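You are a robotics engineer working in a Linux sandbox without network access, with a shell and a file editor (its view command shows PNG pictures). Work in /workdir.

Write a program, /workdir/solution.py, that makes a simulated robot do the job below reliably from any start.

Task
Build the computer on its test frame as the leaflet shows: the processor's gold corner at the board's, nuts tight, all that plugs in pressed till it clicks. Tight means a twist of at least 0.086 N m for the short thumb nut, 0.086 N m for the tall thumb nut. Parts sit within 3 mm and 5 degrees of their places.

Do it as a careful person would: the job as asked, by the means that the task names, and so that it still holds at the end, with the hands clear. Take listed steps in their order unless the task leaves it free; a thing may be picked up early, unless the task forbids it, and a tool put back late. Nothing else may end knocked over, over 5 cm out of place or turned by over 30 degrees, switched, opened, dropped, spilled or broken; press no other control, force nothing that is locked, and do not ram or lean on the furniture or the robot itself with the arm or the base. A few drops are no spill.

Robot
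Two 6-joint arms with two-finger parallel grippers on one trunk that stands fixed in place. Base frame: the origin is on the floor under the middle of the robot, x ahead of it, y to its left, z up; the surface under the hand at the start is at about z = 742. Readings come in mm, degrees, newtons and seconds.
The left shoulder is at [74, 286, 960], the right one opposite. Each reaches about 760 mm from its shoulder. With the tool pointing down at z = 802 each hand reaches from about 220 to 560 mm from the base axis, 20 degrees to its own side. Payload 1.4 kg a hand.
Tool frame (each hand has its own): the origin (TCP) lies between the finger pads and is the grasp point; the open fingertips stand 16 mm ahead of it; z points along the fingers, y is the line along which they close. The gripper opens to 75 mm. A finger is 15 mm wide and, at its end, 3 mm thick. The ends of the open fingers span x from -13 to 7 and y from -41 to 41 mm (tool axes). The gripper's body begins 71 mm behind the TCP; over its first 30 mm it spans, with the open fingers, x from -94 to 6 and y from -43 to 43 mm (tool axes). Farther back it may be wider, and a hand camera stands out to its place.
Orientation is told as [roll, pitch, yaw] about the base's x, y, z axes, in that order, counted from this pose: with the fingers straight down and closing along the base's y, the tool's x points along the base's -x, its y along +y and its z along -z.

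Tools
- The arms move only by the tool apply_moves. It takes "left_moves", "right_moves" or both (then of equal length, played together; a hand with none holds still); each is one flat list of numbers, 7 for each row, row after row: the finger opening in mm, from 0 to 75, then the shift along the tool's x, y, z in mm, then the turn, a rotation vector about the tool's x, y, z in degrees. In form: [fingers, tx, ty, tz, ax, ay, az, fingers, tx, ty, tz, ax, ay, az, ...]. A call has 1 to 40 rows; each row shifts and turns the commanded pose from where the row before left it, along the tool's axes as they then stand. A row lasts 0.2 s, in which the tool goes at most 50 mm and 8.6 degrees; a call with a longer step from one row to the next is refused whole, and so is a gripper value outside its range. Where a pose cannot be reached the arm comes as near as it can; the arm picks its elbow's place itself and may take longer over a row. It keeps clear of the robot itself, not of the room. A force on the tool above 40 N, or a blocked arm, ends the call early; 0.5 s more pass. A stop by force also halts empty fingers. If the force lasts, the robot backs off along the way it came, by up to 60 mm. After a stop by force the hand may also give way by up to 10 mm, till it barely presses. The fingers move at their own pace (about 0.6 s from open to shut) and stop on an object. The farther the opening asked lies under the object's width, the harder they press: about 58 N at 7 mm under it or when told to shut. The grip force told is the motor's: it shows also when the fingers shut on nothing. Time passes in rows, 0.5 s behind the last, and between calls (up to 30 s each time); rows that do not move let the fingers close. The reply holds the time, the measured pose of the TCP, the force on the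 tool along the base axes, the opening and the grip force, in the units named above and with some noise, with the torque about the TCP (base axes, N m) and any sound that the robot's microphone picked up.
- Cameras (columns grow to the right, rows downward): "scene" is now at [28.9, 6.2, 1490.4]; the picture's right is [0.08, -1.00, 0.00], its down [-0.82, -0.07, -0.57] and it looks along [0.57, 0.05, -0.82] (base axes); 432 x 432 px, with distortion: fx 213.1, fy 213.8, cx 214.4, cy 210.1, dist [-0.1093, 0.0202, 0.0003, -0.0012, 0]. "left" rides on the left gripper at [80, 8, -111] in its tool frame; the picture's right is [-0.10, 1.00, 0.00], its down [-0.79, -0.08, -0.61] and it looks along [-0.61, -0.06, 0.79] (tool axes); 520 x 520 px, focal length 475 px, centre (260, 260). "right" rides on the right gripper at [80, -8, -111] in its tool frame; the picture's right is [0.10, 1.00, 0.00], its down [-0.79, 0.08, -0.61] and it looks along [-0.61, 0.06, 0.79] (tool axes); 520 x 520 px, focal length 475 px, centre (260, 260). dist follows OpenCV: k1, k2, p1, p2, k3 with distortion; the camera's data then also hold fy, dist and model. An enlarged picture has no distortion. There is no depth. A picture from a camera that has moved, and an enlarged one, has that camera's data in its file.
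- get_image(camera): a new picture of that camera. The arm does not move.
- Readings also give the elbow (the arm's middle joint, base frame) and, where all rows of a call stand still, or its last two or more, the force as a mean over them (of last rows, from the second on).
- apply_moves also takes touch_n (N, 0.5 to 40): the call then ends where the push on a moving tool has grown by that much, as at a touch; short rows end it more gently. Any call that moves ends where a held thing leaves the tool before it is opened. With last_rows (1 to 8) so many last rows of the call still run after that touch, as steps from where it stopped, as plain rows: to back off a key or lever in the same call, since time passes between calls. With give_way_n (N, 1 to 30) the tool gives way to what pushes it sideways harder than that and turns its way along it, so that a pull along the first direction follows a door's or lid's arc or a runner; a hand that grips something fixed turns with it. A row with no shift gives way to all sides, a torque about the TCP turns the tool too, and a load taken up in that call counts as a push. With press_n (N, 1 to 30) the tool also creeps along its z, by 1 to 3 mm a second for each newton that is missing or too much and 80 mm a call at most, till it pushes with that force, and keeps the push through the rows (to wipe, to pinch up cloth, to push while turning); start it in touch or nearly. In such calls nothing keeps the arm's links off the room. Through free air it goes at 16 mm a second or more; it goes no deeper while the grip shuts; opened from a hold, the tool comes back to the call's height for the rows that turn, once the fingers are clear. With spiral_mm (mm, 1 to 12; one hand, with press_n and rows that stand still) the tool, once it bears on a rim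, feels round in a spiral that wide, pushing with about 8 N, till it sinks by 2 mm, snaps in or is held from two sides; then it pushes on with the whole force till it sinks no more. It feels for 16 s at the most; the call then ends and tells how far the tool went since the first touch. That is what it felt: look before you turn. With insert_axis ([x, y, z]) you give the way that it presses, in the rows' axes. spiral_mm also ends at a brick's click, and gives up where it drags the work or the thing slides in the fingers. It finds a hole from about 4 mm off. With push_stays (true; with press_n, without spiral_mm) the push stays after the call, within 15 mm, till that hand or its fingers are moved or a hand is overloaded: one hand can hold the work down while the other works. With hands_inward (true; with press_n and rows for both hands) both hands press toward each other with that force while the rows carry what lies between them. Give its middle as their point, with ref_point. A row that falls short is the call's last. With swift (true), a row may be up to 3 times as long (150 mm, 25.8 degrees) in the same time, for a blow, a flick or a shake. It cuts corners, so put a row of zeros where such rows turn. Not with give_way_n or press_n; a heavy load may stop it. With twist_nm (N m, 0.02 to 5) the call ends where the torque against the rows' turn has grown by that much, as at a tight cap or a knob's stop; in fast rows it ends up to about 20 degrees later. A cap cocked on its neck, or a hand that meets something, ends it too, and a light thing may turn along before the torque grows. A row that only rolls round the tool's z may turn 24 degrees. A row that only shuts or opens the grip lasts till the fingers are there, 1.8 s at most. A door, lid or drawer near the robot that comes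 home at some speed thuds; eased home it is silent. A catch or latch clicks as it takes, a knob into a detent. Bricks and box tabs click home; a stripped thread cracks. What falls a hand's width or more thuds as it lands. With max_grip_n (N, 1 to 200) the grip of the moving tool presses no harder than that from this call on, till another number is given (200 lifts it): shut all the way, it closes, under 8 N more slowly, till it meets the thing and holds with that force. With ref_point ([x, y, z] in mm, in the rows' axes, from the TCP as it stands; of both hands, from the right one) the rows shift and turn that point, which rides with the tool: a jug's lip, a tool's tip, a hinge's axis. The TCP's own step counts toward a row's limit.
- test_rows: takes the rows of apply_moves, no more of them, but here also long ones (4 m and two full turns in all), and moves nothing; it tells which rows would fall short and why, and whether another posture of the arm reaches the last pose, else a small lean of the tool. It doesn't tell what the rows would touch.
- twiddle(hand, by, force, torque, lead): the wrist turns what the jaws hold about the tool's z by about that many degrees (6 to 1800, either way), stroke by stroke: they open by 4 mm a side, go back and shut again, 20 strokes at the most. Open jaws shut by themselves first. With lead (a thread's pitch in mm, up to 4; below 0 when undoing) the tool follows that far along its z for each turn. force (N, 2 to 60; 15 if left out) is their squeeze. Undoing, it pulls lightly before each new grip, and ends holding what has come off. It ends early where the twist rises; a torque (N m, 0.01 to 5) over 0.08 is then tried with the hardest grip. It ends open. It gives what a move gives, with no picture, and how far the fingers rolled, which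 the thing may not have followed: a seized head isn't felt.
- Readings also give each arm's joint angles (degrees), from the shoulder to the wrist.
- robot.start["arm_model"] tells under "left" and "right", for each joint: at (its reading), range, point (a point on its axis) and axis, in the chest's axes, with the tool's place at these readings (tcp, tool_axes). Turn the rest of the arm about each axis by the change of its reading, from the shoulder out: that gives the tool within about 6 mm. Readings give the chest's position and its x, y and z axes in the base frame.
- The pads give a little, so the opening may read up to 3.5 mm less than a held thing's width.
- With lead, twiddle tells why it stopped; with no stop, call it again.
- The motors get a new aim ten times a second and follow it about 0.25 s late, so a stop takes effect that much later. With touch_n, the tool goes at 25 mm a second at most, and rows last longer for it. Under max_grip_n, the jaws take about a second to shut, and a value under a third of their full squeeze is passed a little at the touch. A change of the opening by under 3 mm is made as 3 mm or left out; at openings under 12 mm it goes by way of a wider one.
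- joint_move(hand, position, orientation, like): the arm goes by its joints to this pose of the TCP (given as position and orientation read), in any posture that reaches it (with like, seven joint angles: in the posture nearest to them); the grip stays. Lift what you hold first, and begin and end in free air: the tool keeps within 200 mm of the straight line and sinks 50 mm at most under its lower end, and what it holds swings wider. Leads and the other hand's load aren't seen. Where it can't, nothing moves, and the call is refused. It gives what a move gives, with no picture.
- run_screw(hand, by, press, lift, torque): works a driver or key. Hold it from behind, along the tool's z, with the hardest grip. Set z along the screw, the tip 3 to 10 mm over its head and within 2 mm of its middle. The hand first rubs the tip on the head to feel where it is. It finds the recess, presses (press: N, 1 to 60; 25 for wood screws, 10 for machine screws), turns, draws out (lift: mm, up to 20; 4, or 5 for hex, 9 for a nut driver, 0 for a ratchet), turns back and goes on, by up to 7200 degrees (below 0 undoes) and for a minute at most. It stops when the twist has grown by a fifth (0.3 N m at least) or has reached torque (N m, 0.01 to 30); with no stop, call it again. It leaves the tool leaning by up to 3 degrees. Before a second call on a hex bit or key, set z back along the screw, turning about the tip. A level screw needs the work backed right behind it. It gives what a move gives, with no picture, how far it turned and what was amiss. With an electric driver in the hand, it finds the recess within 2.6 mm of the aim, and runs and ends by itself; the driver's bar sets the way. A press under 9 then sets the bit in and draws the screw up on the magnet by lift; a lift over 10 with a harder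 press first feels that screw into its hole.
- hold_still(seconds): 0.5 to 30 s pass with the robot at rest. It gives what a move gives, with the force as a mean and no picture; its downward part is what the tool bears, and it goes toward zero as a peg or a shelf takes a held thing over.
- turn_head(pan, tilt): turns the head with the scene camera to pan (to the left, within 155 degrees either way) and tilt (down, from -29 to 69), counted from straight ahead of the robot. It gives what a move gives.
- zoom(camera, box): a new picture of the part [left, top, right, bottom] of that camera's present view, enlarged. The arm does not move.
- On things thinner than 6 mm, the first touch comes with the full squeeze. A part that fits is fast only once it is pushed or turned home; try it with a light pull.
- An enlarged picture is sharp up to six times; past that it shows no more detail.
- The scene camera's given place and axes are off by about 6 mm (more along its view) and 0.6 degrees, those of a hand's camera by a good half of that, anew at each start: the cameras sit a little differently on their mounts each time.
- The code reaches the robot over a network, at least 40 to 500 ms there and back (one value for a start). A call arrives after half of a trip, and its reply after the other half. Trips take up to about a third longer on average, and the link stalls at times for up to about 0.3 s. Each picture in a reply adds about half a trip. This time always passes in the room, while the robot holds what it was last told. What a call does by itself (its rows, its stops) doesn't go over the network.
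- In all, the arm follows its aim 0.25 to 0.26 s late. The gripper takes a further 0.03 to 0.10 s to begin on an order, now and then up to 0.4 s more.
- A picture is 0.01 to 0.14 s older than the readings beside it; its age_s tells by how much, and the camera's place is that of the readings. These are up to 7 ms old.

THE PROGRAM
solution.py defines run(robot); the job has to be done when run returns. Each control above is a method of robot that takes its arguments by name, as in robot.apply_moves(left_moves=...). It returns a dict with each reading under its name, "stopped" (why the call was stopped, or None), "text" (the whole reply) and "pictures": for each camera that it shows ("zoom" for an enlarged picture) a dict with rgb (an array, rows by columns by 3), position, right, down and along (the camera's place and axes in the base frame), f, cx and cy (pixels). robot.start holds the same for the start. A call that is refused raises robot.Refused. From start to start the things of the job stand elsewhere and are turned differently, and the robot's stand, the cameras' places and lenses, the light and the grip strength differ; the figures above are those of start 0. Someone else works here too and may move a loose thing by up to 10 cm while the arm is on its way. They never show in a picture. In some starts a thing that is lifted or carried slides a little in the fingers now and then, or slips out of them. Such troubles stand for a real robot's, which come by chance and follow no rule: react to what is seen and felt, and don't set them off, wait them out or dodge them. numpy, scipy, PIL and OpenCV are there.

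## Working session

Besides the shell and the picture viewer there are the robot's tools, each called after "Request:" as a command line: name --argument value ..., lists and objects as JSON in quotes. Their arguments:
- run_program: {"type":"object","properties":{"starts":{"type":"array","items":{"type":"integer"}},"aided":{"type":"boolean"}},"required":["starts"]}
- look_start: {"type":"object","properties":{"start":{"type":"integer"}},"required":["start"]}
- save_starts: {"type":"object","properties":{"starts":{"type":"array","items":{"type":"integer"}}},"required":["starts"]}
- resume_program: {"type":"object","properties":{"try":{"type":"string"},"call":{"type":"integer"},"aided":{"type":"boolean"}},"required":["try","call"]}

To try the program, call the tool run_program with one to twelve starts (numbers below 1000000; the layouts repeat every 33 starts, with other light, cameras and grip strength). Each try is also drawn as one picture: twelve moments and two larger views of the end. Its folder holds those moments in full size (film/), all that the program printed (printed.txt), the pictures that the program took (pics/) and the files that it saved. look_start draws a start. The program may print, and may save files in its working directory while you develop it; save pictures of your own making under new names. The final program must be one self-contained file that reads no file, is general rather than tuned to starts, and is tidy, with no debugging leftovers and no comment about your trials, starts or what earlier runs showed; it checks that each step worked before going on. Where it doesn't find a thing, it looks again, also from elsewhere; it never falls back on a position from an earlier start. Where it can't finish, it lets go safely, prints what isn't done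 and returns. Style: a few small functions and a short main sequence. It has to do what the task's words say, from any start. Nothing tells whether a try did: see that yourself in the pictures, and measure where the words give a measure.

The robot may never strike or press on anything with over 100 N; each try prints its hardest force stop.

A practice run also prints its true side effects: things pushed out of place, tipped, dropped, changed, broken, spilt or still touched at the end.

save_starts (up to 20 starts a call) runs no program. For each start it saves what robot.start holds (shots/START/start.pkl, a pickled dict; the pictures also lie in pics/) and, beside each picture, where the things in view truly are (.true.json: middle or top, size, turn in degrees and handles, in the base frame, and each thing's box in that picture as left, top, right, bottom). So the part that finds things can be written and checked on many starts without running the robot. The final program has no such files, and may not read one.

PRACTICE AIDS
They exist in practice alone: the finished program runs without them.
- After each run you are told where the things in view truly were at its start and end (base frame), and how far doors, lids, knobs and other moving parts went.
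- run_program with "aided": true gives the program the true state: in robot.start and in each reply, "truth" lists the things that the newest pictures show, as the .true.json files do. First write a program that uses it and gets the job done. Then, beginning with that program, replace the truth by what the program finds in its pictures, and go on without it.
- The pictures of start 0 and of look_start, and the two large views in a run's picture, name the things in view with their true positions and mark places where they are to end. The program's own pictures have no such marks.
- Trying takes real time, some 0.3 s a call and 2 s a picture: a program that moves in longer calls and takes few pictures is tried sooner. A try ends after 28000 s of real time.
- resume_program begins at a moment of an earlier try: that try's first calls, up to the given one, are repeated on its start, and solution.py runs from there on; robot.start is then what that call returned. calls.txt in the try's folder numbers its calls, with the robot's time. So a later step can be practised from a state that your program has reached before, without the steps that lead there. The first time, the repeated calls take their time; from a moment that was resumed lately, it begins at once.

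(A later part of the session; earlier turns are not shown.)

```bash
cd /workdir; cat src/75_plan.py
```

```text
# ---------------------------------------------------------------- choosing how to hold and carry a part

PAD = grid(-4.5, 5, -8.2, TIP, 1.5)[:, [0, 2, 1]]
Hold = collections.namedtuple('Hold', 'arm tool width')  # the tool's pose is in the part's axes
Way = collections.namedtuple('Way', 'cost holds goal meeting', defaults=(None, None, None))


@functools.cache
def holds(kind):
    """The ways to hold a kind of part: the tool's poses in the part's axes, the widths there and how poor each hold is."""
    found = []
    for point, axis, width in kind.pinches:
        fingers = np.concatenate(hand_dots(width + 1.5)[:2] + (PALM_DOTS,))
        for angle, way, bite in itertools.product(range(0, 360, 5), (1, -1), (-1, 0, 1, 2, 4, 7, 11)):
            along = apply(turn(*axis * angle), np.roll(axis, 1))
            if (kind.ups @ along).min() > -.5 or axis is Z and len(kind.turns) > 4 and angle:
                continue
            pose = shift(*(point - (TIP - bite) * along))
            pose[:3, :3] = np.c_[np.cross(way * axis, along), way * axis, along]
            touch = apply(pose, PAD)[np.all([kind.within(apply(pose, PAD + s * (width / 2 - .8) * Y)) for s in (1, -1)], 0)]
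            if len(touch) > 3 and not kind.within(apply(pose, fingers)).any():
                tight = any(kind.within(apply(pose, fingers + off)).any() for off in (4 * X, -4 * X, 2 * Z))
                found.append((pose, width, 10 / len(touch) + 100 / len(touch) ** 2 + abs(bite) / 40 + 2 * tight
                              + norm((touch.mean(0) - kind.middle)[:2]) / 40))
    return tuple(map(np.array, zip(*found)))


def reach_cost(arm, poses, heights, gaps):
    """The cost of having the tool at each of these poses, and of lifting it from there."""
    cost = 3 * (1 + poses[:, 2, 2]) + np.maximum(*(strain(arm.joints_at(shift(z=z) @ poses)) for z in (0, 50)))
    for gap in gaps:
        cost[cost < 6] += heights.squeeze(poses[cost < 6], gap) / len(gaps)
    return np.where(cost < 6, cost, np.inf)


def fitting_cost(arm, kind, seat, poses, heights):
    """The cost of fitting a part with the tool in each of these poses: for a poor view of its foot and for a poor push."""
    cameras, foot = poses @ arm.camera.local, seat[:3, 3] + (kind.entry + 2) * Z
    sight = unit(foot - cameras[:, :3, 3])
    cost = (1.5 * heights.sight(foot[None], cameras[:, :3, 3])[1] + 1.5 * ((sight * cameras[:, :3, 2]).sum(1) < .9)
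            + (.3 - norm(sight[:, :2], axis=1)).clip(0) * kind.middle[2] / 5)
    if not kind.clicks:
        return cost
    joints = arm.joints_at(poses)
    give = lead(arm.side, joints, -27 * Z, foot)
    aims = chain(arm.side, joints + give)[0]
    body = distance_to(CHEST, BODY_DOTS[::3] @ aims[:, :3, :3].transpose(0, 2, 1) + aims[:, None, :3, 3]).min(1)
    return (cost + ((abs(give).max(1) - 10).clip(0) / 3) ** 2 + strain(joints + give).clip(max=4) + (8 - body).clip(0, 16) / 4
            + norm((poses @ np.r_[0, 0, TIP - 4, 1] - seat[:, 3])[:, :2], axis=1) / 30)


def options(arm, kind, tools, widths, pose, heights, seated=False):
    """For each hold, the cost of having the part in this pose with it, and the turn of the part that suits it best."""
    poses = pose @ kind.turns[:, None] @ tools
    askew = abs(poses[..., 2, 1])
    upright, cost = (poses[..., 2, 2] < -.5) & (askew < (.55 if len(kind.turns) > 4 else .75)), np.full(poses.shape[:2], np.inf)
    for width in np.unique(widths):
        chosen = upright & (widths == width)
        cost[chosen] = reach_cost(arm, poses[chosen], heights, (opening_for(width), width)) + 5 * askew[chosen]
    if seated and np.isfinite(cost).any():
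        cost[np.isfinite(cost)] += fitting_cost(arm, kind, pose, poses[np.isfinite(cost)], heights)
    return cost.min(0), kind.turns[cost.argmin(0)]


def clearance(first, first_gap, second, second_gap, every=1):
    """For pairs of tool poses, how far the two grippers are from each other; less for their bodies than for their tips."""
    room = np.inf
    for step, gap, other_gap in ((inv(first) @ second, second_gap, first_gap), (inv(second) @ first, first_gap, second_gap)):
        for points, spare in zip(hand_dots(gap), (0, 3, 10)):
            moved = np.float32(points[::every]) @ np.float32(step[:, :3, :3]).transpose(0, 2, 1) + np.float32(step[:, None, :3, 3])
            moved[..., 1] = abs(moved[..., 1])
            room = np.minimum(room, np.minimum(distance_to(PALM + WRIST, moved), distance_to(FINGER_BULK, moved - other_gap / 2 * Y)).min(1) - spare)
    return room


def meeting_for(giver, taker, kind, heights):
    """The cost and the part's pose for passing it from one hold to the other."""
    poses = np.tile(np.eye(4), (4000, 1, 1))
    poses[:, :3, :3] = Rotation.random(len(poses), 0).as_matrix()
    poses[:, :3, 3] = np.random.default_rng(0).uniform((340, -60, 880), (440, 60, 950), (len(poses), 3)) - poses[:, :3, :3] @ kind.middle
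    cost = (1 - poses[:, 2, 2]) * norm(kind.middle) / 40
    for hold in (giver, taker):
        tools = poses @ hold.tool
        inward = -tools[:, 1, 2] * SIDE[hold.arm.side]
        cost += np.where(inward > .3, 1 - inward + tools[:, 2, 2].clip(0) * 2, np.inf)
        for back in (0, 100):
            cost += strain(hold.arm.joints_at(tools @ shift(z=-back))) / 2
            free = np.flatnonzero(cost < 6)
            cost[free[heights.headroom(tools[free] @ shift(z=-back), BODY_DOTS, 18) < 25]] = np.inf
    cost += np.where(apart(*((hold.arm.shoulder, poses @ hold.tool) for hold in (giver, taker))) > 140, 0, np.inf)
    return (cost.min(), poses[cost.argmin()]) if cost.min() < 6 else (np.inf, None)


class Planner:
    """Finds the best way to bring one part to a pose: in one hand, from hand to hand, or by setting it down on the way.

    After trouble, its liking for the holds varies at random, and it tires of the hold that a hand may already have."""

    def __init__(self, bench, part, seat=None, without=None):
        self.bench, self.part, self.kind, self.heights, self.known = bench, part, part.kind, bench.heights(part, without, *bench.arms), {}
        self.start, self.seat, (self.tools, self.widths, self.poor) = part.pose(), seat, holds(part.kind)
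        whim = np.random.default_rng(bench.attempt).normal(size=(3, 4)) * (1.5, 1.5, 1.5, .05)
        self.poor = self.poor + .5 * min(bench.attempt, 3) * (1 + np.sin((self.tools[:, :3] * whim).sum((1, 2))))
        if not part.parent:
            self.start = shift(z=np.clip(-self.heights.headroom(self.start[None], self.kind.feet, -2)[0], 0, 2.5)) @ self.start
        elif part.holder():
            self.tools, self.widths = np.r_[self.tools, [inv(part.local) @ shift(z=-1.5)]], np.r_[self.widths, part.holder().gap + 1]
            self.poor = np.r_[self.poor, 0]

    def options(self, arm, pose):
        key, last = (arm, pose.tobytes()), np.arange(len(self.tools)) == len(holds(self.kind)[0])
        if pose is self.start and self.part.holder():
            return np.where(last & (arm is self.part.holder()), 0, np.inf), np.tile(UP, (len(last), 1, 1))
            cost, turns = options(arm, self.kind, self.tools, self.widths, pose, self.heights, pose is self.seat)
            self.known[key] = cost + self.poor / 2 + last * (pose is self.seat) * 12 * (self.bench.attempt % 2 == 0), turns

    def least(self, pose):
        """The least cost of having the part in this pose."""
        return min(self.options(arm, pose)[0].min() for arm in self.bench.arms)

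    def direct(self, start, goal):
        ways = []
        for arm in self.bench.arms:
            (first, taken), (second, left) = self.options(arm, start), self.options(arm, goal)
            k = (first + second).argmin()
            ways.append(Way(first[k] + second[k], [Hold(arm, taken[k] @ self.tools[k], self.widths[k])], goal @ left[k] @ inv(taken[k])))
        return min(ways, key=lambda way: way.cost)

    def passed(self, start, goal, giver, taker):
        tools, widths, poor, random = self.tools, self.widths, self.poor, np.random.default_rng(0)
        (first, taken), (second, left) = self.options(giver, start), self.options(taker, goal)
        if not np.isfinite(first.min() + second.min()):
            return Way(np.inf)
        a, b = (random.choice(len(tools), 60000, p=np.exp(-c) / np.exp(-c).sum()) for c in (first, second))
        turns = self.kind.turns[random.integers(len(self.kind.turns), size=len(a))]
        mine, yours = taken[a] @ tools[a], turns @ tools[b]
        roomy = ((mine[:, :3, 2] * yours[:, :3, 2]).sum(1) < .6) & (norm((mine - yours) @ (*WRIST_MIDDLE, 1), axis=1) > 145)
        cost = np.where(roomy & (roomy.cumsum() <= 3000), 2 + first[a] + second[b] + (poor[a] + poor[b]) / 2, np.inf)
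        for count, every, spare in ((3000, 9, (0, 0)), (700, 3, (0, 11)), (200, 1, (0, 11)), (200, 1, (11, 0))):
            best = np.argsort(cost)[:count]
            best, before, cost = best[np.isfinite(cost[best])], cost, np.full(len(a), np.inf)
            for gaps in set(zip(widths[a[best]], widths[b[best]])):
                k = best[(widths[a[best]] == gaps[0]) & (widths[b[best]] == gaps[1])]
                room = clearance(mine[k], gaps[0] + spare[0], yours[k], gaps[1] + spare[1], every)
                cost[k] = before[k] + np.where(room > 2, 1.5 / room.clip(2), np.inf)
        ways = [Way(np.inf)]
        for k in np.argsort(cost)[:min(30, np.isfinite(cost).sum())]:
            pair = Hold(giver, mine[k], widths[a[k]]), Hold(taker, yours[k], widths[b[k]])
            more, meeting = meeting_for(*pair, self.kind, self.heights)
            ways.append(Way(cost[k] + more / 2, pair, goal @ left[b[k]] @ inv(turns[k]), meeting))
            if sum(way.meeting is not None for way in ways) == 4:
                break
        return min(ways, key=lambda way: way.cost)

    def leg(self, start, goal, bound=np.inf):
        way = self.direct(start, goal)
        for giver, taker in itertools.permutations(self.bench.arms if self.kind.weight < 3 else (), 2):
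            if self.options(giver, start)[0].min() + self.options(taker, goal)[0].min() + 4 < min(way.cost, bound):
                way = min(way, self.passed(start, goal, giver, taker), key=lambda way: way.cost)
        return way

    def rests(self, kept_free=()):
        """Poses on the mat or a tray in which the part could be set down, with room round it."""
        kind, (x, y, _) = self.kind, self.bench.table.place()
        if kind is BOARD:
            yield from (self.bench.trays[0].pose() @ LEFT_HOMES[0][1] @ turn(z=angle) for angle in (0, 90, 180, 270))
        heights = Heights(self.bench.world.bodies([self.part, *self.bench.arms]) + [
            (block(-160, 160, -116, 116, 0, 9, BLACK), pose) for pose in (self.bench.frame.pose(), *kept_free)])
        places = grid(max(x + 35, 230), x + MAT_DEPTH, y - MAT_WIDTH + 35, y, 8)
        places[:, 2] = heights.at(places)
        places = places[(places[:, 2] - heights.at(places, -min(np.ptp(kind.points[:, :2]) / 2 + 8, 24)) < 1) & (places[:, 2] < TABLE_TOP + 9)]
        far = np.sort([norm((places - arm.shoulder)[:, :2], axis=1) for arm in self.bench.arms], 0)
        for rest in kind.rests:
            for angle in np.arange(0, 360 / len(kind.turns) if abs(rest[2, 2]) > .9 else 360, 45):
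                points = apply(turn(z=angle) @ rest, kind.dots) * [1, 1, 0]
                points = points[np.unique(points // 10, axis=0, return_index=True)[1]]
                cost = (far[0] - 420).clip(0) / 60 + (far[1] - 520).clip(0) / 200 + (300 - places[:, 0]).clip(0) / 60
                for margin, over, price in ((10, 1, np.inf), (18, 8, 1), (35, 15, 1), (60, 30, 1)):
                    cost += np.where(heights.at(places[:, None] + points, margin).max(1) > places[:, 2] + over, price, 0)
                for _ in range(4):
                    if np.isfinite(cost).any():
                        place = places[cost.argmin()]
                        cost[norm(places - place, axis=1) < 80] = np.inf
                        yield shift(*place) @ turn(z=angle) @ rest

    def to_seat(self, fair):
        """The way to the seat or, if that costs more than is fair, maybe to a resting place from which the seat is easily reached."""
        start, seat = self.start, self.seat
        best = self.leg(start, seat)
        if best.cost > fair and self.least(seat) + 5 < best.cost:
            for rest in sorted(self.rests(), key=lambda rest: sum(
                    min(self.direct(*ends).cost, 7 + self.least(rest)) for ends in ((start, rest), (rest, seat))))[:8]:
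                first = self.leg(start, rest, best.cost - 4)
                cost = first.cost + 2 + (self.leg(rest, seat, best.cost - first.cost - 2).cost if first.cost + 4 < best.cost else np.inf)
                best = first._replace(cost=cost) if cost < best.cost else best
        return best

    def to_rest(self, kept_free=()):
        """The way to a resting place."""
        rests = list(self.rests(kept_free))
        best = min((self.direct(self.start, rest) for rest in rests), key=lambda way: way.cost, default=Way(np.inf))
        for rest in rests:
            best = best if np.isfinite(best.cost) else self.leg(self.start, rest)
        if not np.isfinite(best.cost):
            raise Trouble(f'there is no place for the {self.part.name}')
        return best


def slides(bench, part, heights, random, count=2000, step=6):
    """Ways in which a fingertip may push a part through its middle or drag it by its top, as far as nothing is in the way.

    Gives for each where the fingertip starts, its move, whether it drags, the part's shift and turn, and a cost for where it ends."""
    def spatial(flat, z=0):
        return np.stack([flat.real, flat.imag, z + 0 * flat.real], -1)

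    points = random.permutation(apply(part.pose(), part.kind.dots))[:120]
    middle, spokes = part.middle() @ [1, 1j, 0], (points - part.middle()) @ [1, 1j, 0]
    ways, drags = np.exp(2j * np.pi * random.random(count)), random.random(count) < .6
    behind = (Heights(part.bodies()).at(spatial(middle - np.arange(100)[:, None] * ways), 2) < TABLE_TOP).argmax(0)
    grips = np.where(drags, .7 * random.choice(spokes, count), -(behind + random.uniform(4, 10, count)) * ways)
    angles, free, found = np.zeros(count), np.ones(count, bool), []
    sunk = (heights.at(points, -1) - points[:, 2] - 1).clip(0).sum()
    for length in range(step, 150, step):
        angles = angles + step * (ways * np.conj(grips * np.exp(1j * angles))).imag / (abs(grips) ** 2 + part.kind.size ** 2 / 10)
        shifts = length * ways + grips * (1 - np.exp(1j * angles))
        moved = spatial(middle + shifts[:, None] + spokes * np.exp(1j * angles)[:, None], points[:, 2])
        ground, ends = heights.at(moved, -1), spatial(middle + shifts)
        inside = apply(inv(bench.table.pose()), ends)[:, :2] / (MAT_DEPTH, -MAT_WIDTH)
        free &= ((ground - points[:, 2] - 1).clip(0).sum(1) < sunk + 3) & (abs(inside - .5) < np.maximum(.46, abs(inside[0] - .5))).all(1)
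        far = np.min([norm((ends - arm.shoulder)[:, :2], axis=1) for arm in bench.arms], 0)
        cost = (sum(heights.at(moved, margin) > ground.min(1, keepdims=True) + 3 for margin in (5, 12, 25)).mean(1) * 2
                + (far - 430).clip(0) / 50 + (240 - ends[:, 0]).clip(0) / 30 + length / 200 + 25 / length)
        found += [np.c_[spatial(middle + grips), spatial((length + 6 * ~drags) * ways), drags,
                        spatial(shifts), np.degrees(angles)[:, None] * Z, cost][free]]
    found = np.concatenate(found)
    return [np.split(row, [3, 6, 7, 13]) for row in found[np.argsort(found[:, -1] - random.gumbel(0, .4, len(found)))[:400]]]


def shove_for(bench, part):
    """The arm, the tool's pose, its move and the force with which shut fingertips best shove a part to where it can be taken, and that pose."""
    kind, planner, own, tips, found = part.kind, Planner(bench, part), Heights(part.bodies()), hand_dots(0)[0], []
    heights, pose, middle = planner.heights, part.pose(), part.middle()
    up = pose[:3, :3] @ kind.ups[(kind.ups @ pose[2, :3]).argmax()]
    level = about(middle, np.r_[0 * Z, unit(np.cross(up, Z)) * np.degrees(np.arccos(min(up[2], 1)))]) @ pose
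    tools = np.array([turn(z=yaw) @ turn(x=sway) @ turn(y=pitch) @ OVER @ shift(z=-TIP)
                      for yaw in range(0, 360, 30) for sway in (-25, 0, 25) for pitch in (-45, -25, 0, 20)])
    for start, move, drags, step, cost in slides(bench, part, heights, np.random.default_rng(bench.attempt)):
        poses = shift(*start) @ tools
        on_part = own.headroom(poses, tips, 0)
        on_rest = np.min([heights.headroom(shift(*share * move) @ poses, tips, 3) for share in np.linspace(0, 1, 16)], 0)
        poses[:, 2, 3] -= np.minimum(on_part, on_rest)
        bears = on_part < on_rest - .5 if drags else (on_part > on_rest) & (own.headroom(shift(*14 * unit(move)) @ poses, tips, 0) < -2)
        for arm in bench.arms if bears.any() else ():
            costs = np.max([reach_cost(arm, shift(*share * move + Z) @ poses[bears], heights, [0]) for share in (0, .5, 1)], 0)
            if np.isfinite(costs.min()):
                end = about(middle, step) @ level
                end = shift(z=-heights.headroom(end[None], kind.feet, -1)[0]) @ end
                total = cost[0] / 2 + costs.min() / 2 + min(planner.least(end), 8) + drags[0] * (1 + 8 * norm(up[:2]))
                found.append((total, arm, poses[bears][costs.argmin()], move, 5 if drags else 1, end))
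                break
        if len(found) == 25:
            break
    if not found:
        raise Trouble(f'no way is free to take the {part.name}')
    note('shove', min(f[0] for f in found), len(found))
    return min(found, key=lambda f: f[0])[1:]


def swept(bench, part, moves):
    """Whether the frame would touch a part if it were drawn by each of these moves."""
    points = apply(part.pose(), part.kind.dots[::5]) - moves[:, None, None] * np.linspace(.1, 1, 7)[:, None, None]
    return (abs(apply(inv(bench.frame.pose()), points)[..., :2]) < (162, 118)).all(-1).any((1, 2))


def best_move(bench):
    """How to draw the frame, past the trays, so that the hands reach its seats best."""
    frame, (front, _, _) = bench.frame.pose(), bench.table.place()
    seats = np.array([apply(frame @ BOARD_SEAT if on_board else frame, seat[:3, 3]) for _, on_board, seat in STEPS])
    kinds = [kind for kind, _, _ in STEPS]
    trays = Heights([body for tray in bench.trays for body in tray.bodies()])
    moves = np.r_[[0 * Z], grid(-260, 1, -120, 121, 6)]
    way = apply(frame, dots(FRAME[:1], 10)) + moves[:, None, None] * np.linspace(.2, 1, 5)[:, None, None]
    blocked = ((trays.at(way, 5) > TABLE_TOP).sum((1, 2))
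               + 1.5 * sum(swept(bench, part, moves) for part in bench.parts if part.solids and not part.parent))
    moved = seats + moves[:, None]
    left, right = (norm((moved - arm.shoulder)[..., :2], axis=2) for arm in bench.arms)
    awkward = (np.minimum(left, right) - 440).clip(0) ** 2 + 3 * (275 - moved[..., 0]).clip(0) ** 2
    heavy = (left[:, kinds.index(BOARD)] - 490).clip(0) ** 2 + (right[:, kinds.index(SUPPLY)] - 540).clip(0) ** 2
    cost = awkward @ [3 if kind in NUTS else 1 for kind in kinds] / 2000 + heavy / 100 + norm(moves, axis=1) / 200 + moves.any(1) * (3 + 5 * blocked)
    cost[1:][way[1:, -1, :, 0].min(1) < front + 3] = np.inf
    return moves[cost.argmin()]


def handles(bench, move):
    """A hold on the frame for each hand, on either side of the line along which it is to move."""
    (tools, widths, _), frame, costs = holds(TEST_FRAME), bench.frame.pose(), []
    heights = Heights(bench.world.bodies([bench.frame, *bench.arms]) + [(FRAME[:1], pose) for pose in (frame, shift(*move) @ frame)])
    for arm in bench.arms:
        aside = apply(frame, tools[:, :3, 3] + TIP * tools[:, :3, 2]) - frame[:3, 3]
        aside = aside @ unit(np.cross(move, Z)) * SIDE[arm.side]
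        cost = sum(options(arm, TEST_FRAME, tools, widths, shift(*part * move) @ frame, heights)[0] for part in (0, 1)) + 100 / aside.clip(1)
        depth = tools[:, 2, 3] + TIP * tools[:, 2, 2]
        whim = np.random.default_rng(bench.attempt).random(len(tools)) * bench.attempt
        costs.append(cost + abs(depth - np.where(widths > 12, 12, 7)) / 4 + whim)
    a, b = (np.ravel(k) for k in np.meshgrid(*(np.argsort(cost)[:60] for cost in costs)))
    cost = costs[0][a] + costs[1][b] + np.where(clearance(tools[a], 26, tools[b], 26, 5) > 12, 0, np.inf)
    cost += (190 - apart(*((arm.shoulder, shift(*move) @ frame @ tools[k]) for arm, k in zip(bench.arms, (a, b))))).clip(0) / 8
    if not np.isfinite(cost.min()):
        raise Trouble('the hands cannot take hold of the frame')
    return [Hold(arm, tools[k[cost.argmin()]], widths[k[cost.argmin()]]) for arm, k in zip(bench.arms, (a, b))]
```

```bash
cd /workdir; cat src/57_room.py src/60_arm.py src/65_bench.py
```

```text
# ---------------------------------------------------------------- room to move

FINGER_DOTS = [dots(FINGER_BULK[:2], 4), dots(FINGER_BULK[2:4], 10), dots(FINGER_BULK[4:], 20)]
PALM_DOTS, BODY_DOTS, WRIST_MIDDLE = dots(PALM, 12), dots(PALM + WRIST, 22), np.array([-44, 0, -100])


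def opening_for(width):
    return float(np.clip(width + 11, 15, 75))


def hand_dots(gap):
    """Points on the gripper in three groups, from the fingertips back."""
    tips, middle, roots = (np.r_[p + gap / 2 * Y, p * [1, -1, 1] - gap / 2 * Y] for p in FINGER_DOTS)
    return tips, middle, np.r_[roots, BODY_DOTS]


def way_out(points):
    """The shift that brings all of these points out from under the chest."""
    return shift(x=np.max(CHEST_FRONT + 6 - points[points[:, 2] < 795, 0], initial=0))


def apart(first, second):
    """For pairs of tool poses, each given with its arm's shoulder, about how near the middles of the two arms come."""
    spines = []
    for shoulder, poses in (first, second):
        points = [poses[..., :3, :] @ (*WRIST_MIDDLE - back * Z, 1) for back in (0, 35, 70, 140)]
        elbow = .6 * shoulder + .4 * points[2] + 190 * Z
        spines.append(np.stack(points + [points[3] + part * (elbow - points[3]) for part in (.25, .5, .75, 1)], -2))
    return norm(spines[0][..., None, :] - spines[1][..., None, :, :], axis=-1).min((-1, -2))


class Heights:
    """The height of everything on the table, as a map; whatever clears it can also be lifted straight up."""

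    CORNER, CELL, SHAPE = np.array([0, -800]), 1.25, (680, 1280)

    def __init__(self, bodies):
        self.maps = {0: np.full(self.SHAPE, TABLE_TOP - 30, np.float32)}
        self.chest = np.float32(CHEST_TOP * any(solids is CHEST for solids, _ in bodies))
        for points in sorted((apply(pose, s.points) for solids, pose in bodies for s in solids if s is not CHEST[0]), key=lambda p: p[:, 2].max()):
            corners = cv2.convexHull(np.int32((points[:, :2] - self.CORNER)[:, ::-1] / self.CELL * 16))
            cv2.fillConvexPoly(self.maps[0], corners, float(points[:, 2].max()), shift=4)

    def at(self, points, margin=0):
        """The greatest height within the margin of each point; with a margin below 0, the least."""
        if margin not in self.maps:
            disc = cv2.getStructuringElement(cv2.MORPH_ELLIPSE, (2 * round(abs(margin) / self.CELL) + 1,) * 2)
            self.maps[margin] = (cv2.dilate if margin > 0 else cv2.erode)(self.maps[0], disc)
        cells = np.clip((points[..., :2] - self.CORNER) / self.CELL + .5, 0, np.array(self.SHAPE) - 1).astype(int)
        chest = (points[..., 0] < CHEST_FRONT + margin) & (points[..., 2] > UNDER_CHEST) & (abs(points[..., 1]) < 425)
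        return np.maximum(self.maps[margin][cells[..., 0], cells[..., 1]], chest * self.chest)

    def headroom(self, poses, points, margin):
        """For each pose, how far the points, taken that much wider, are above everything."""
        moved = np.float32(points) @ np.float32(poses[:, :3, :3]).transpose(0, 2, 1) + np.float32(poses[:, None, :3, 3])
        return (moved[..., 2] - self.at(moved, margin)).min(1)

    def sight(self, points, eyes):
        """Points on the lines of sight from some points to each of many eyes, and the share of the lines that is blocked."""
        lines = points[:, None] + unit(eyes - points.mean(0))[:, None, None] * np.arange(12, 200, 4)[:, None]
        return lines, (self.at(lines, 2) > lines[..., 2]).any(2).mean(1)

    def squeeze(self, poses, gap):
        """For each pose, a cost for how little room the gripper has there; infinite where it would touch."""
        cost = np.zeros(len(poses))
        for points, least, margins, prices in zip(hand_dots(gap), (-.8, 2, 4), ((1.3, 4), (2.5, 5, 9), (4, 9, 18)), ((1.2,), (1.5, .7), (1.5, .7))):
            free = np.flatnonzero(np.isfinite(cost))
            room = self.headroom(poses[free], points, margins[0])
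            cost[free] += np.where(room < least, np.inf, max(least, .4) / room.clip(.4) + (.4 - room).clip(0))
            free = free[room >= least]
            cost[free] += sum(price * (self.headroom(poses[free], points, margin) < min(least, 0)) for margin, price in zip(margins[1:], prices))
        return cost


# ---------------------------------------------------------------- moving the arms

class Trouble(Exception):
    """A step did not go as planned."""


class Arm(Hand):
    """A hand that can be moved. Its aim, the commanded joints, has to lead the joints by a bias, by their drag and for its load."""

    def __init__(self, bench, side):
        super().__init__(bench.world, side)
        self.bench, self.load, self.opening, self.checks, self.misses, self.adrift = bench, None, 75., 0, 0, False
        self.read(bench.robot.start)
        self.aim, self.bias, self.drag, self.vague = self.joints, np.zeros(6), np.zeros(6), 9.

    def read(self, reply):
        reading = shift(*reply[self.side + '_position'])
        reading[:3, :3] = Rotation.from_euler('xyz', reply[self.side + '_orientation'], degrees=True).as_matrix() * [-1, 1, -1]
        self.take(reading)
        self.gap, self.force = reply[self.side + '_finger_gap'], np.array(reply[self.side + '_contact_force'])

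    def other(self):
        return next(arm for arm in self.bench.arms if arm is not self)

    def tip(self):
        return apply(self.pose(), TIP * Z)

    def dots(self):
        """Points on the gripper and on its load."""
        if not self.load:
            return np.concatenate(hand_dots(self.opening))
        return np.concatenate([*hand_dots(self.gap), apply(self.load.local, self.load.kind.dots)])

    def steps(self, aims, pace=1.):
        """The aims with enough between them that each is one row from the one before."""
        found, last = [], self.aim
        for aim in np.clip(aims, RANGES[:, 0] + 1, RANGES[:, 1] - 1):
            step = jacobian(self.side, last) @ (aim - last) / pace
            count = int(max(norm(step[:3]) / 40, norm(step[3:]) / 8.1, abs(aim - last).max() / 12 / pace)) + 1
            found += list(np.linspace(last, aim, count + 1)[1:])
            last = aim
        return found

    def rows(self, aims):
        poses = chain(self.side, np.array([self.aim, *aims]))[0]
        return [round(float(v), 4) for step in inv(poses[:-1]) @ poses[1:] for v in (self.opening, *step[:3, 3], *turn_of(step))]

    def follow(self, aims, expected=None, **options):
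        return self.bench.play({self: self.steps(aims, 2.5 if options.get('swift') else 1)}, expected, **options)

    def grip(self, opening, force=200):
        self.opening = opening
        self.follow([self.aim], max_grip_n=force)

    def release(self):
        self.load = None
        self.grip(self.opening or opening_for(self.gap + 1))

    def line(self, *poses):
        """The joints along the straight ways from pose to pose."""
        found = [self.pose()]
        for pose in poses:
            start, step = found[-1], step_to(found[-1], pose)
            count = int(max(norm(step[:3]) / 15, norm(step[3:]) / 5)) + 1
            found += [about(start[:3, 3], step * (k + 1) / count) @ start for k in range(count)]
        return self.joints_at(np.array(found[1:]))

    def holding(self, joints):
        """The aim that holds the arm, with its load, at these joints."""
        if not self.load:
            return joints + self.bias
        middle = apply(chain(self.side, joints)[0] @ self.load.local, self.load.kind.middle)
        return joints + self.bias + lead(self.side, joints, self.load.kind.weight * Z, middle)

    def led(self, way):
        """The aims that bring the joints along a way."""
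        aims = []
        for last, joints in zip([self.joints, *way], way):
            self.drag = np.where(abs(joints - last) > .03, DRAG * np.sign(joints - last), self.drag)
            aims.append(self.holding(joints) + self.drag)
        return aims

    def move(self, way, first=(), **options):
        """Leads the joints along a way, after some first aims, and learns the bias from where they stop."""
        start = self.place()
        self.follow([*first, *self.led(way)], **options)
        self.vague += .25 + (norm(self.place() - start) / 70) ** 2
        self.vague /= self.vague + 1
        self.bias = (self.bias + self.vague * (self.aim - self.drag - self.holding(self.joints))).clip(-9, 9)

    def glide(self, *poses):
        self.move(self.line(*poses))

    def reach(self, pose, within, times=3):
        """Glides to a pose, again if the fingertips are not within so many mm of their place."""
        for _ in range(times):
            if norm(apply(pose, TIP * Z) - self.tip()) > within:
                self.glide(pose)

    def land(self, poses, force, point):
        """Glides through the poses and at the last presses straight down with a force, at a point."""
        aims = self.led(self.line(*poses))
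        self.follow(aims + [aims[-1] + lead(self.side, self.joints, -share * force * Z, point) for share in (0, .5, 1)])

    def push(self, pose, force, point):
        """Pushes with a force at a point, as if the hand were to stay in this pose. Tells whether the arm could."""
        aim = self.holding(self.joints_at(pose)) + lead(self.side, self.joints, force, point)
        reply = self.follow(np.linspace(self.aim, aim, 5)[1:], 'out of reach|stopped')
        return not reply['stopped'] and 'out of reach' not in reply['text']

    def lift(self, height):
        """Goes straight up, also with a new load, and there sets the robot's commanded pose anew if it may be off."""
        out = way_out(apply(self.pose(), self.dots()))
        if out[0, 3] > 2:
            self.move(self.line(shift(z=10) @ self.pose(), shift(z=10) @ out @ self.pose()), expected='out of reach')
        goal = shift(z=height) @ self.pose()
        for _ in range(4):
            self.vague += 9
            self.move(self.line(goal), expected='out of reach')
            if self.place()[2] > goal[2, 3] - max(8, height / 4):
                break
        else:
            raise Trouble(f'the {self.side} hand is caught')
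        if self.adrift:
            aim, pose, self.adrift = self.joints, chain(self.side, self.joints)[0], False
            angles = Rotation.from_matrix(pose[:3, :3] * [-1, 1, -1]).as_euler('xyz', degrees=True)
            self.bench.call('joint_move', hand=self.side, position=pose[:3, 3].tolist(), orientation=angles.tolist(),
                            like=np.insert(aim, 2, 0).tolist())
            self.aim, self.bias = aim, self.bias + aim - self.holding(self.joints)

    def route(self, pose):
        """The joints on a way up, over everything and down to a pose."""
        goal, heights = self.joints_at(pose), self.bench.heights(self.load, *self.bench.arms)
        poses = np.array([self.pose_at(q) for q in np.linspace(self.joints, goal, int(abs(goal - self.joints).max() / 3) + 3)])
        height = poses[:, 2, 3] + np.maximum(20 - heights.headroom(poses, self.dots(), 18), 0)
        poses[:, 2, 3] = np.minimum(np.maximum.accumulate(height), np.maximum.accumulate(height[::-1])[::-1])
        over = self.joints_at(poses)
        over = np.r_[over[:1], over[:-1:2], over[-1:], over[-1:]]
        down = [shift(z=z) @ pose for z in np.arange(0, max(poses[-1, 2, 3] - pose[2, 3], 1), 25)[::-1]]
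        return np.clip(np.r_[self.line(poses[0]), over, self.joints_at(np.array(down))], RANGES[:, 0] + 3, RANGES[:, 1] - 3)

    def travel(self, pose):
        self.vague += 2
        self.move(self.route(pose))
        if self.load:
            self.load.loosen((.5, .1, .5, .3, 1, .3), self.pose(), self.place())

    def park(self):
        pose = shift(150, 520 * SIDE[self.side], 1000) @ turn(z=40 * SIDE[self.side]) @ OVER
        if norm(pose[:3, 3] - self.place()) > 40:
            self.travel(pose)


# ---------------------------------------------------------------- the bench: the robot and all that it knows

class Part(Thing):
    """One part of the computer. It has no shape in the world while it is not known where it is."""

    def __init__(self, world, kind):
        super().__init__(world, kind.name, None)
        self.kind, self.stray, self.fitted = kind, True, False

    def holder(self):
        return self.parent if isinstance(self.parent, Hand) else None

    def put(self, parent, local, doubt, stray=False):
        self.settle(parent, local, doubt)
        self.solids, self.stray = self.kind.solids, stray

    def unsettle(self):
        super().unsettle()
        if not self.holder() and self.kind is not BOARD:
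            self.loosen((2, 2, 1.5, 4, 4, 4))

    def middle(self):
        return apply(self.pose(), self.kind.middle)

    def turn_round(self, views, margin):
        """Corrects the part's pose if its colours show that it is the other way round. Tells whether they do."""
        scene, pose = self.world.bodies([self]), self.pose()
        for twin in self.kind.twins:
            votes = sum((favour(view, scene, self.solids, pose, pose @ twin) for view in views), [])
            note('  twin', len(votes), sum(votes) / (len(votes) + 20))
            if sum(votes) / (len(votes) + 20) > margin:
                self.local, margin = inv(self.base()) @ pose @ twin, sum(votes) / (len(votes) + 20)
        return not np.allclose(pose, self.pose())

    def level(self):
        """Turns a round part that lies about its own axis, so that its y is level."""
        up = self.pose()[2, :3]
        if len(self.kind.turns) > 4 and abs(up[2]) < .9:
            self.local = self.local @ turn(z=np.degrees(np.arctan2(up[1], up[0])))


class Bench:
    def __init__(self, robot):
        self.robot, self.world, self.clicks, self.attempt = robot, World(), 0, 0
        self.arms = [Arm(self, side) for side in SIDE]
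        self.head, self.table, self.frame, *self.trays = (
            Thing(self.world, name, None) for name in ('head', 'table', 'frame', 'left tray', 'right tray'))
        self.chest, self.parts = Thing(self.world, 'chest', CHEST), []
        for tray, homes in zip(self.trays, (LEFT_HOMES, RIGHT_HOMES)):
            for kind, home in homes:
                self.parts.append(Part(self.world, kind))
                self.parts[-1].settle(tray, home, (1, 1, .3, .1, .1, .5) if kind in (BOARD, PROCESSOR) else (.7, 1, .4, .7, 2.5, 1))
                self.parts[-1].stray = False
        self.parts += [Part(self.world, kind) for kind in STRAYS]
        self.board = self.parts[0]
        self.lenses = {name: {**picture, 'size': len(picture['rgb'])} for name, picture in robot.start['pictures'].items()}

    def call(self, name, **arguments):
        reply = getattr(self.robot, name)(**arguments)
        for arm in self.arms if 'left_position' in reply else ():
            arm.read(reply)
        words = re.findall(r'\w+', reply.get('text', ''))
        self.clicks += ('snap' in words) - ('pop' in words)
        return reply

    def play(self, aims, expected=None, **options):
        """Leads one arm or both through their aims. Raises Trouble if the robot stops early or falls short, unless that is expected."""
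        count = max(map(len, aims.values()))
        aims = {arm: list(way) + [way[-1]] * (count - len(way)) for arm, way in aims.items()}
        for first in range(0, count, 40):
            rows = {arm.side + '_moves': arm.rows(way[first:first + 40]) for arm, way in aims.items()}
            reply = self.call('apply_moves', **rows, **options)
            short = re.search(r'out of reach.*?row (\d+)', reply['text'])
            for arm, way in aims.items():
                arm.aim = way[first:first + (int(short[1]) if short else 40)][-1]
                arm.adrift |= bool(short or reply['stopped'])
                if reply['stopped']:
                    arm.aim, arm.bias, arm.vague = arm.joints, np.zeros(6), 9.
                    arm.adrift = 'now the measured one' not in reply['text']
            self.check_loads()
            if short or reply['stopped']:
                if expected and re.search(expected, reply['text']):
                    break
                raise Trouble(reply['stopped'] or 'a pose was out of reach')
        return reply

    def check_loads(self):
        """Raises Trouble if a part has slipped out of a hand, and then takes it to lie right below."""
        for arm in self.arms:
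            if arm.load and arm.gap < .8:
                part, arm.load = arm.load, None
                fall = self.heights(part, self.chest, *self.arms).headroom(part.pose()[None], part.kind.feet, -2)[0]
                part.put(None, shift(z=-fall) @ part.pose(), (3,) * 6, stray=True)
                raise Trouble(f'the {part.name} has slipped out of the hand')

    def heights(self, *without):
        return Heights(self.world.bodies(without))

    def face_table(self):
        self.call('turn_head', pan=0, tilt=60)
        self.head.settle(None, self.picture().told, (5, 5, 8, .6, .6, .6))

    def picture(self, arm=None, points=None):
        """A view of a hand's camera (the head's if none), enlarged round these points if there are any."""
        name, camera = (arm.side, arm.camera) if arm else ('scene', self.head)
        if points is None:
            view = View(self.call('get_image', camera=name)['pictures'][name], camera)
        else:
            view = View(self.call('zoom', camera=name, box=self.box_round(name, camera, points))['pictures']['zoom'], camera)
        if arm:
            arm.take(view.told @ inv(MOUNT[name]))
        view.pose = camera.pose()
        return view

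    def pixels_of(self, name, camera, points):
        lens, local = self.lenses[name], apply(inv(camera.pose()), points)
        flat, (k1, k2, *_) = local[:, :2] / np.maximum(local[:, 2:], 1), lens.get('dist', (0, 0))
        square = (flat ** 2).sum(1, keepdims=True)
        return [lens['cx'], lens['cy']] + lens['f'] * flat * (1 + k1 * square + k2 * square ** 2), lens['size']

    def box_round(self, name, camera, points):
        pixels, size = self.pixels_of(name, camera, points)
        pixels = pixels.clip(0, size)
        least = size / 2 * max(self.lenses[name]['f'] / norm(points.mean(0) - camera.place()) / 6.5, .18)
        half = min(max(np.ptp(pixels, axis=0).max() / 2 + size / 25, least), size / 2)
        centre = np.clip((pixels.min(0) + pixels.max(0)) / 2, half, size - half)
        return [float(v) for v in np.r_[centre - half, centre + half]]

    def look(self, arm):
        """Learns from the large things in a hand camera's view where the camera is, and where they are. Gives the view."""
        view, hands = self.picture(arm), [body for hand in self.arms for body in hand.bodies()]
        found = [self.world.observe(thing, view)[0] for thing in (self.frame, self.board, *self.trays) if thing.solids
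                 and not isinstance(thing.parent, Arm) and len(outline(view, thing.bodies(), hands)[0]) > 150]
        arm.misses = 0 if any(found) else arm.misses + (False in found)
        if arm.misses == 2:
            raise Trouble(f'the {arm.side} hand has lost its bearings')
        if not arm.load and arm.gap > 14 and arm.checks < 6:
            arm.checks += any(self.world.observe(arm, view))
        return view

    def examine(self, arms, part, parent=None, seat=None):
        """Fits a part to an enlarged picture from each arm, after the parent if that has a seat for it. Gives the views that show the part."""
        points = apply(part.pose(), part.kind.points)
        if parent:
            points = np.r_[points, apply(parent.pose() @ seat, grid(-25, 26, -25, 26, 50))]
        views = [self.picture(arm, points) for arm in arms]
        for arm, view in zip(arms, views):
            if parent and False in self.world.observe(parent, view, whole=self.frame, least=LEAST):
                arm.unsettle()
        return list(itertools.compress(views, self.world.observe(part, *views)))

    def overview(self):
        """A sharp view of the whole table from the head."""
        (low, high), pictures = np.sort(self.pixels_of('scene', self.head, grid(165, 790, -580, 600, 20, TABLE_TOP))[0], 0)[[0, -1]], []
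        size = self.lenses['scene']['size']
        side = max(size / 6, (high[1] - low[1]) / 2 + 4)
        for left in np.linspace(low[0], high[0] - side, int((high[0] - low[0]) / (side - 8)) + 1).clip(0, size - side):
            for top in (low[1], high[1] - side):
                box = [float(v) for v in (left, top, left + side, top + side)]
                pictures.append(self.call('zoom', camera='scene', box=box)['pictures']['zoom'])
        return mosaic(pictures, self.head)
```

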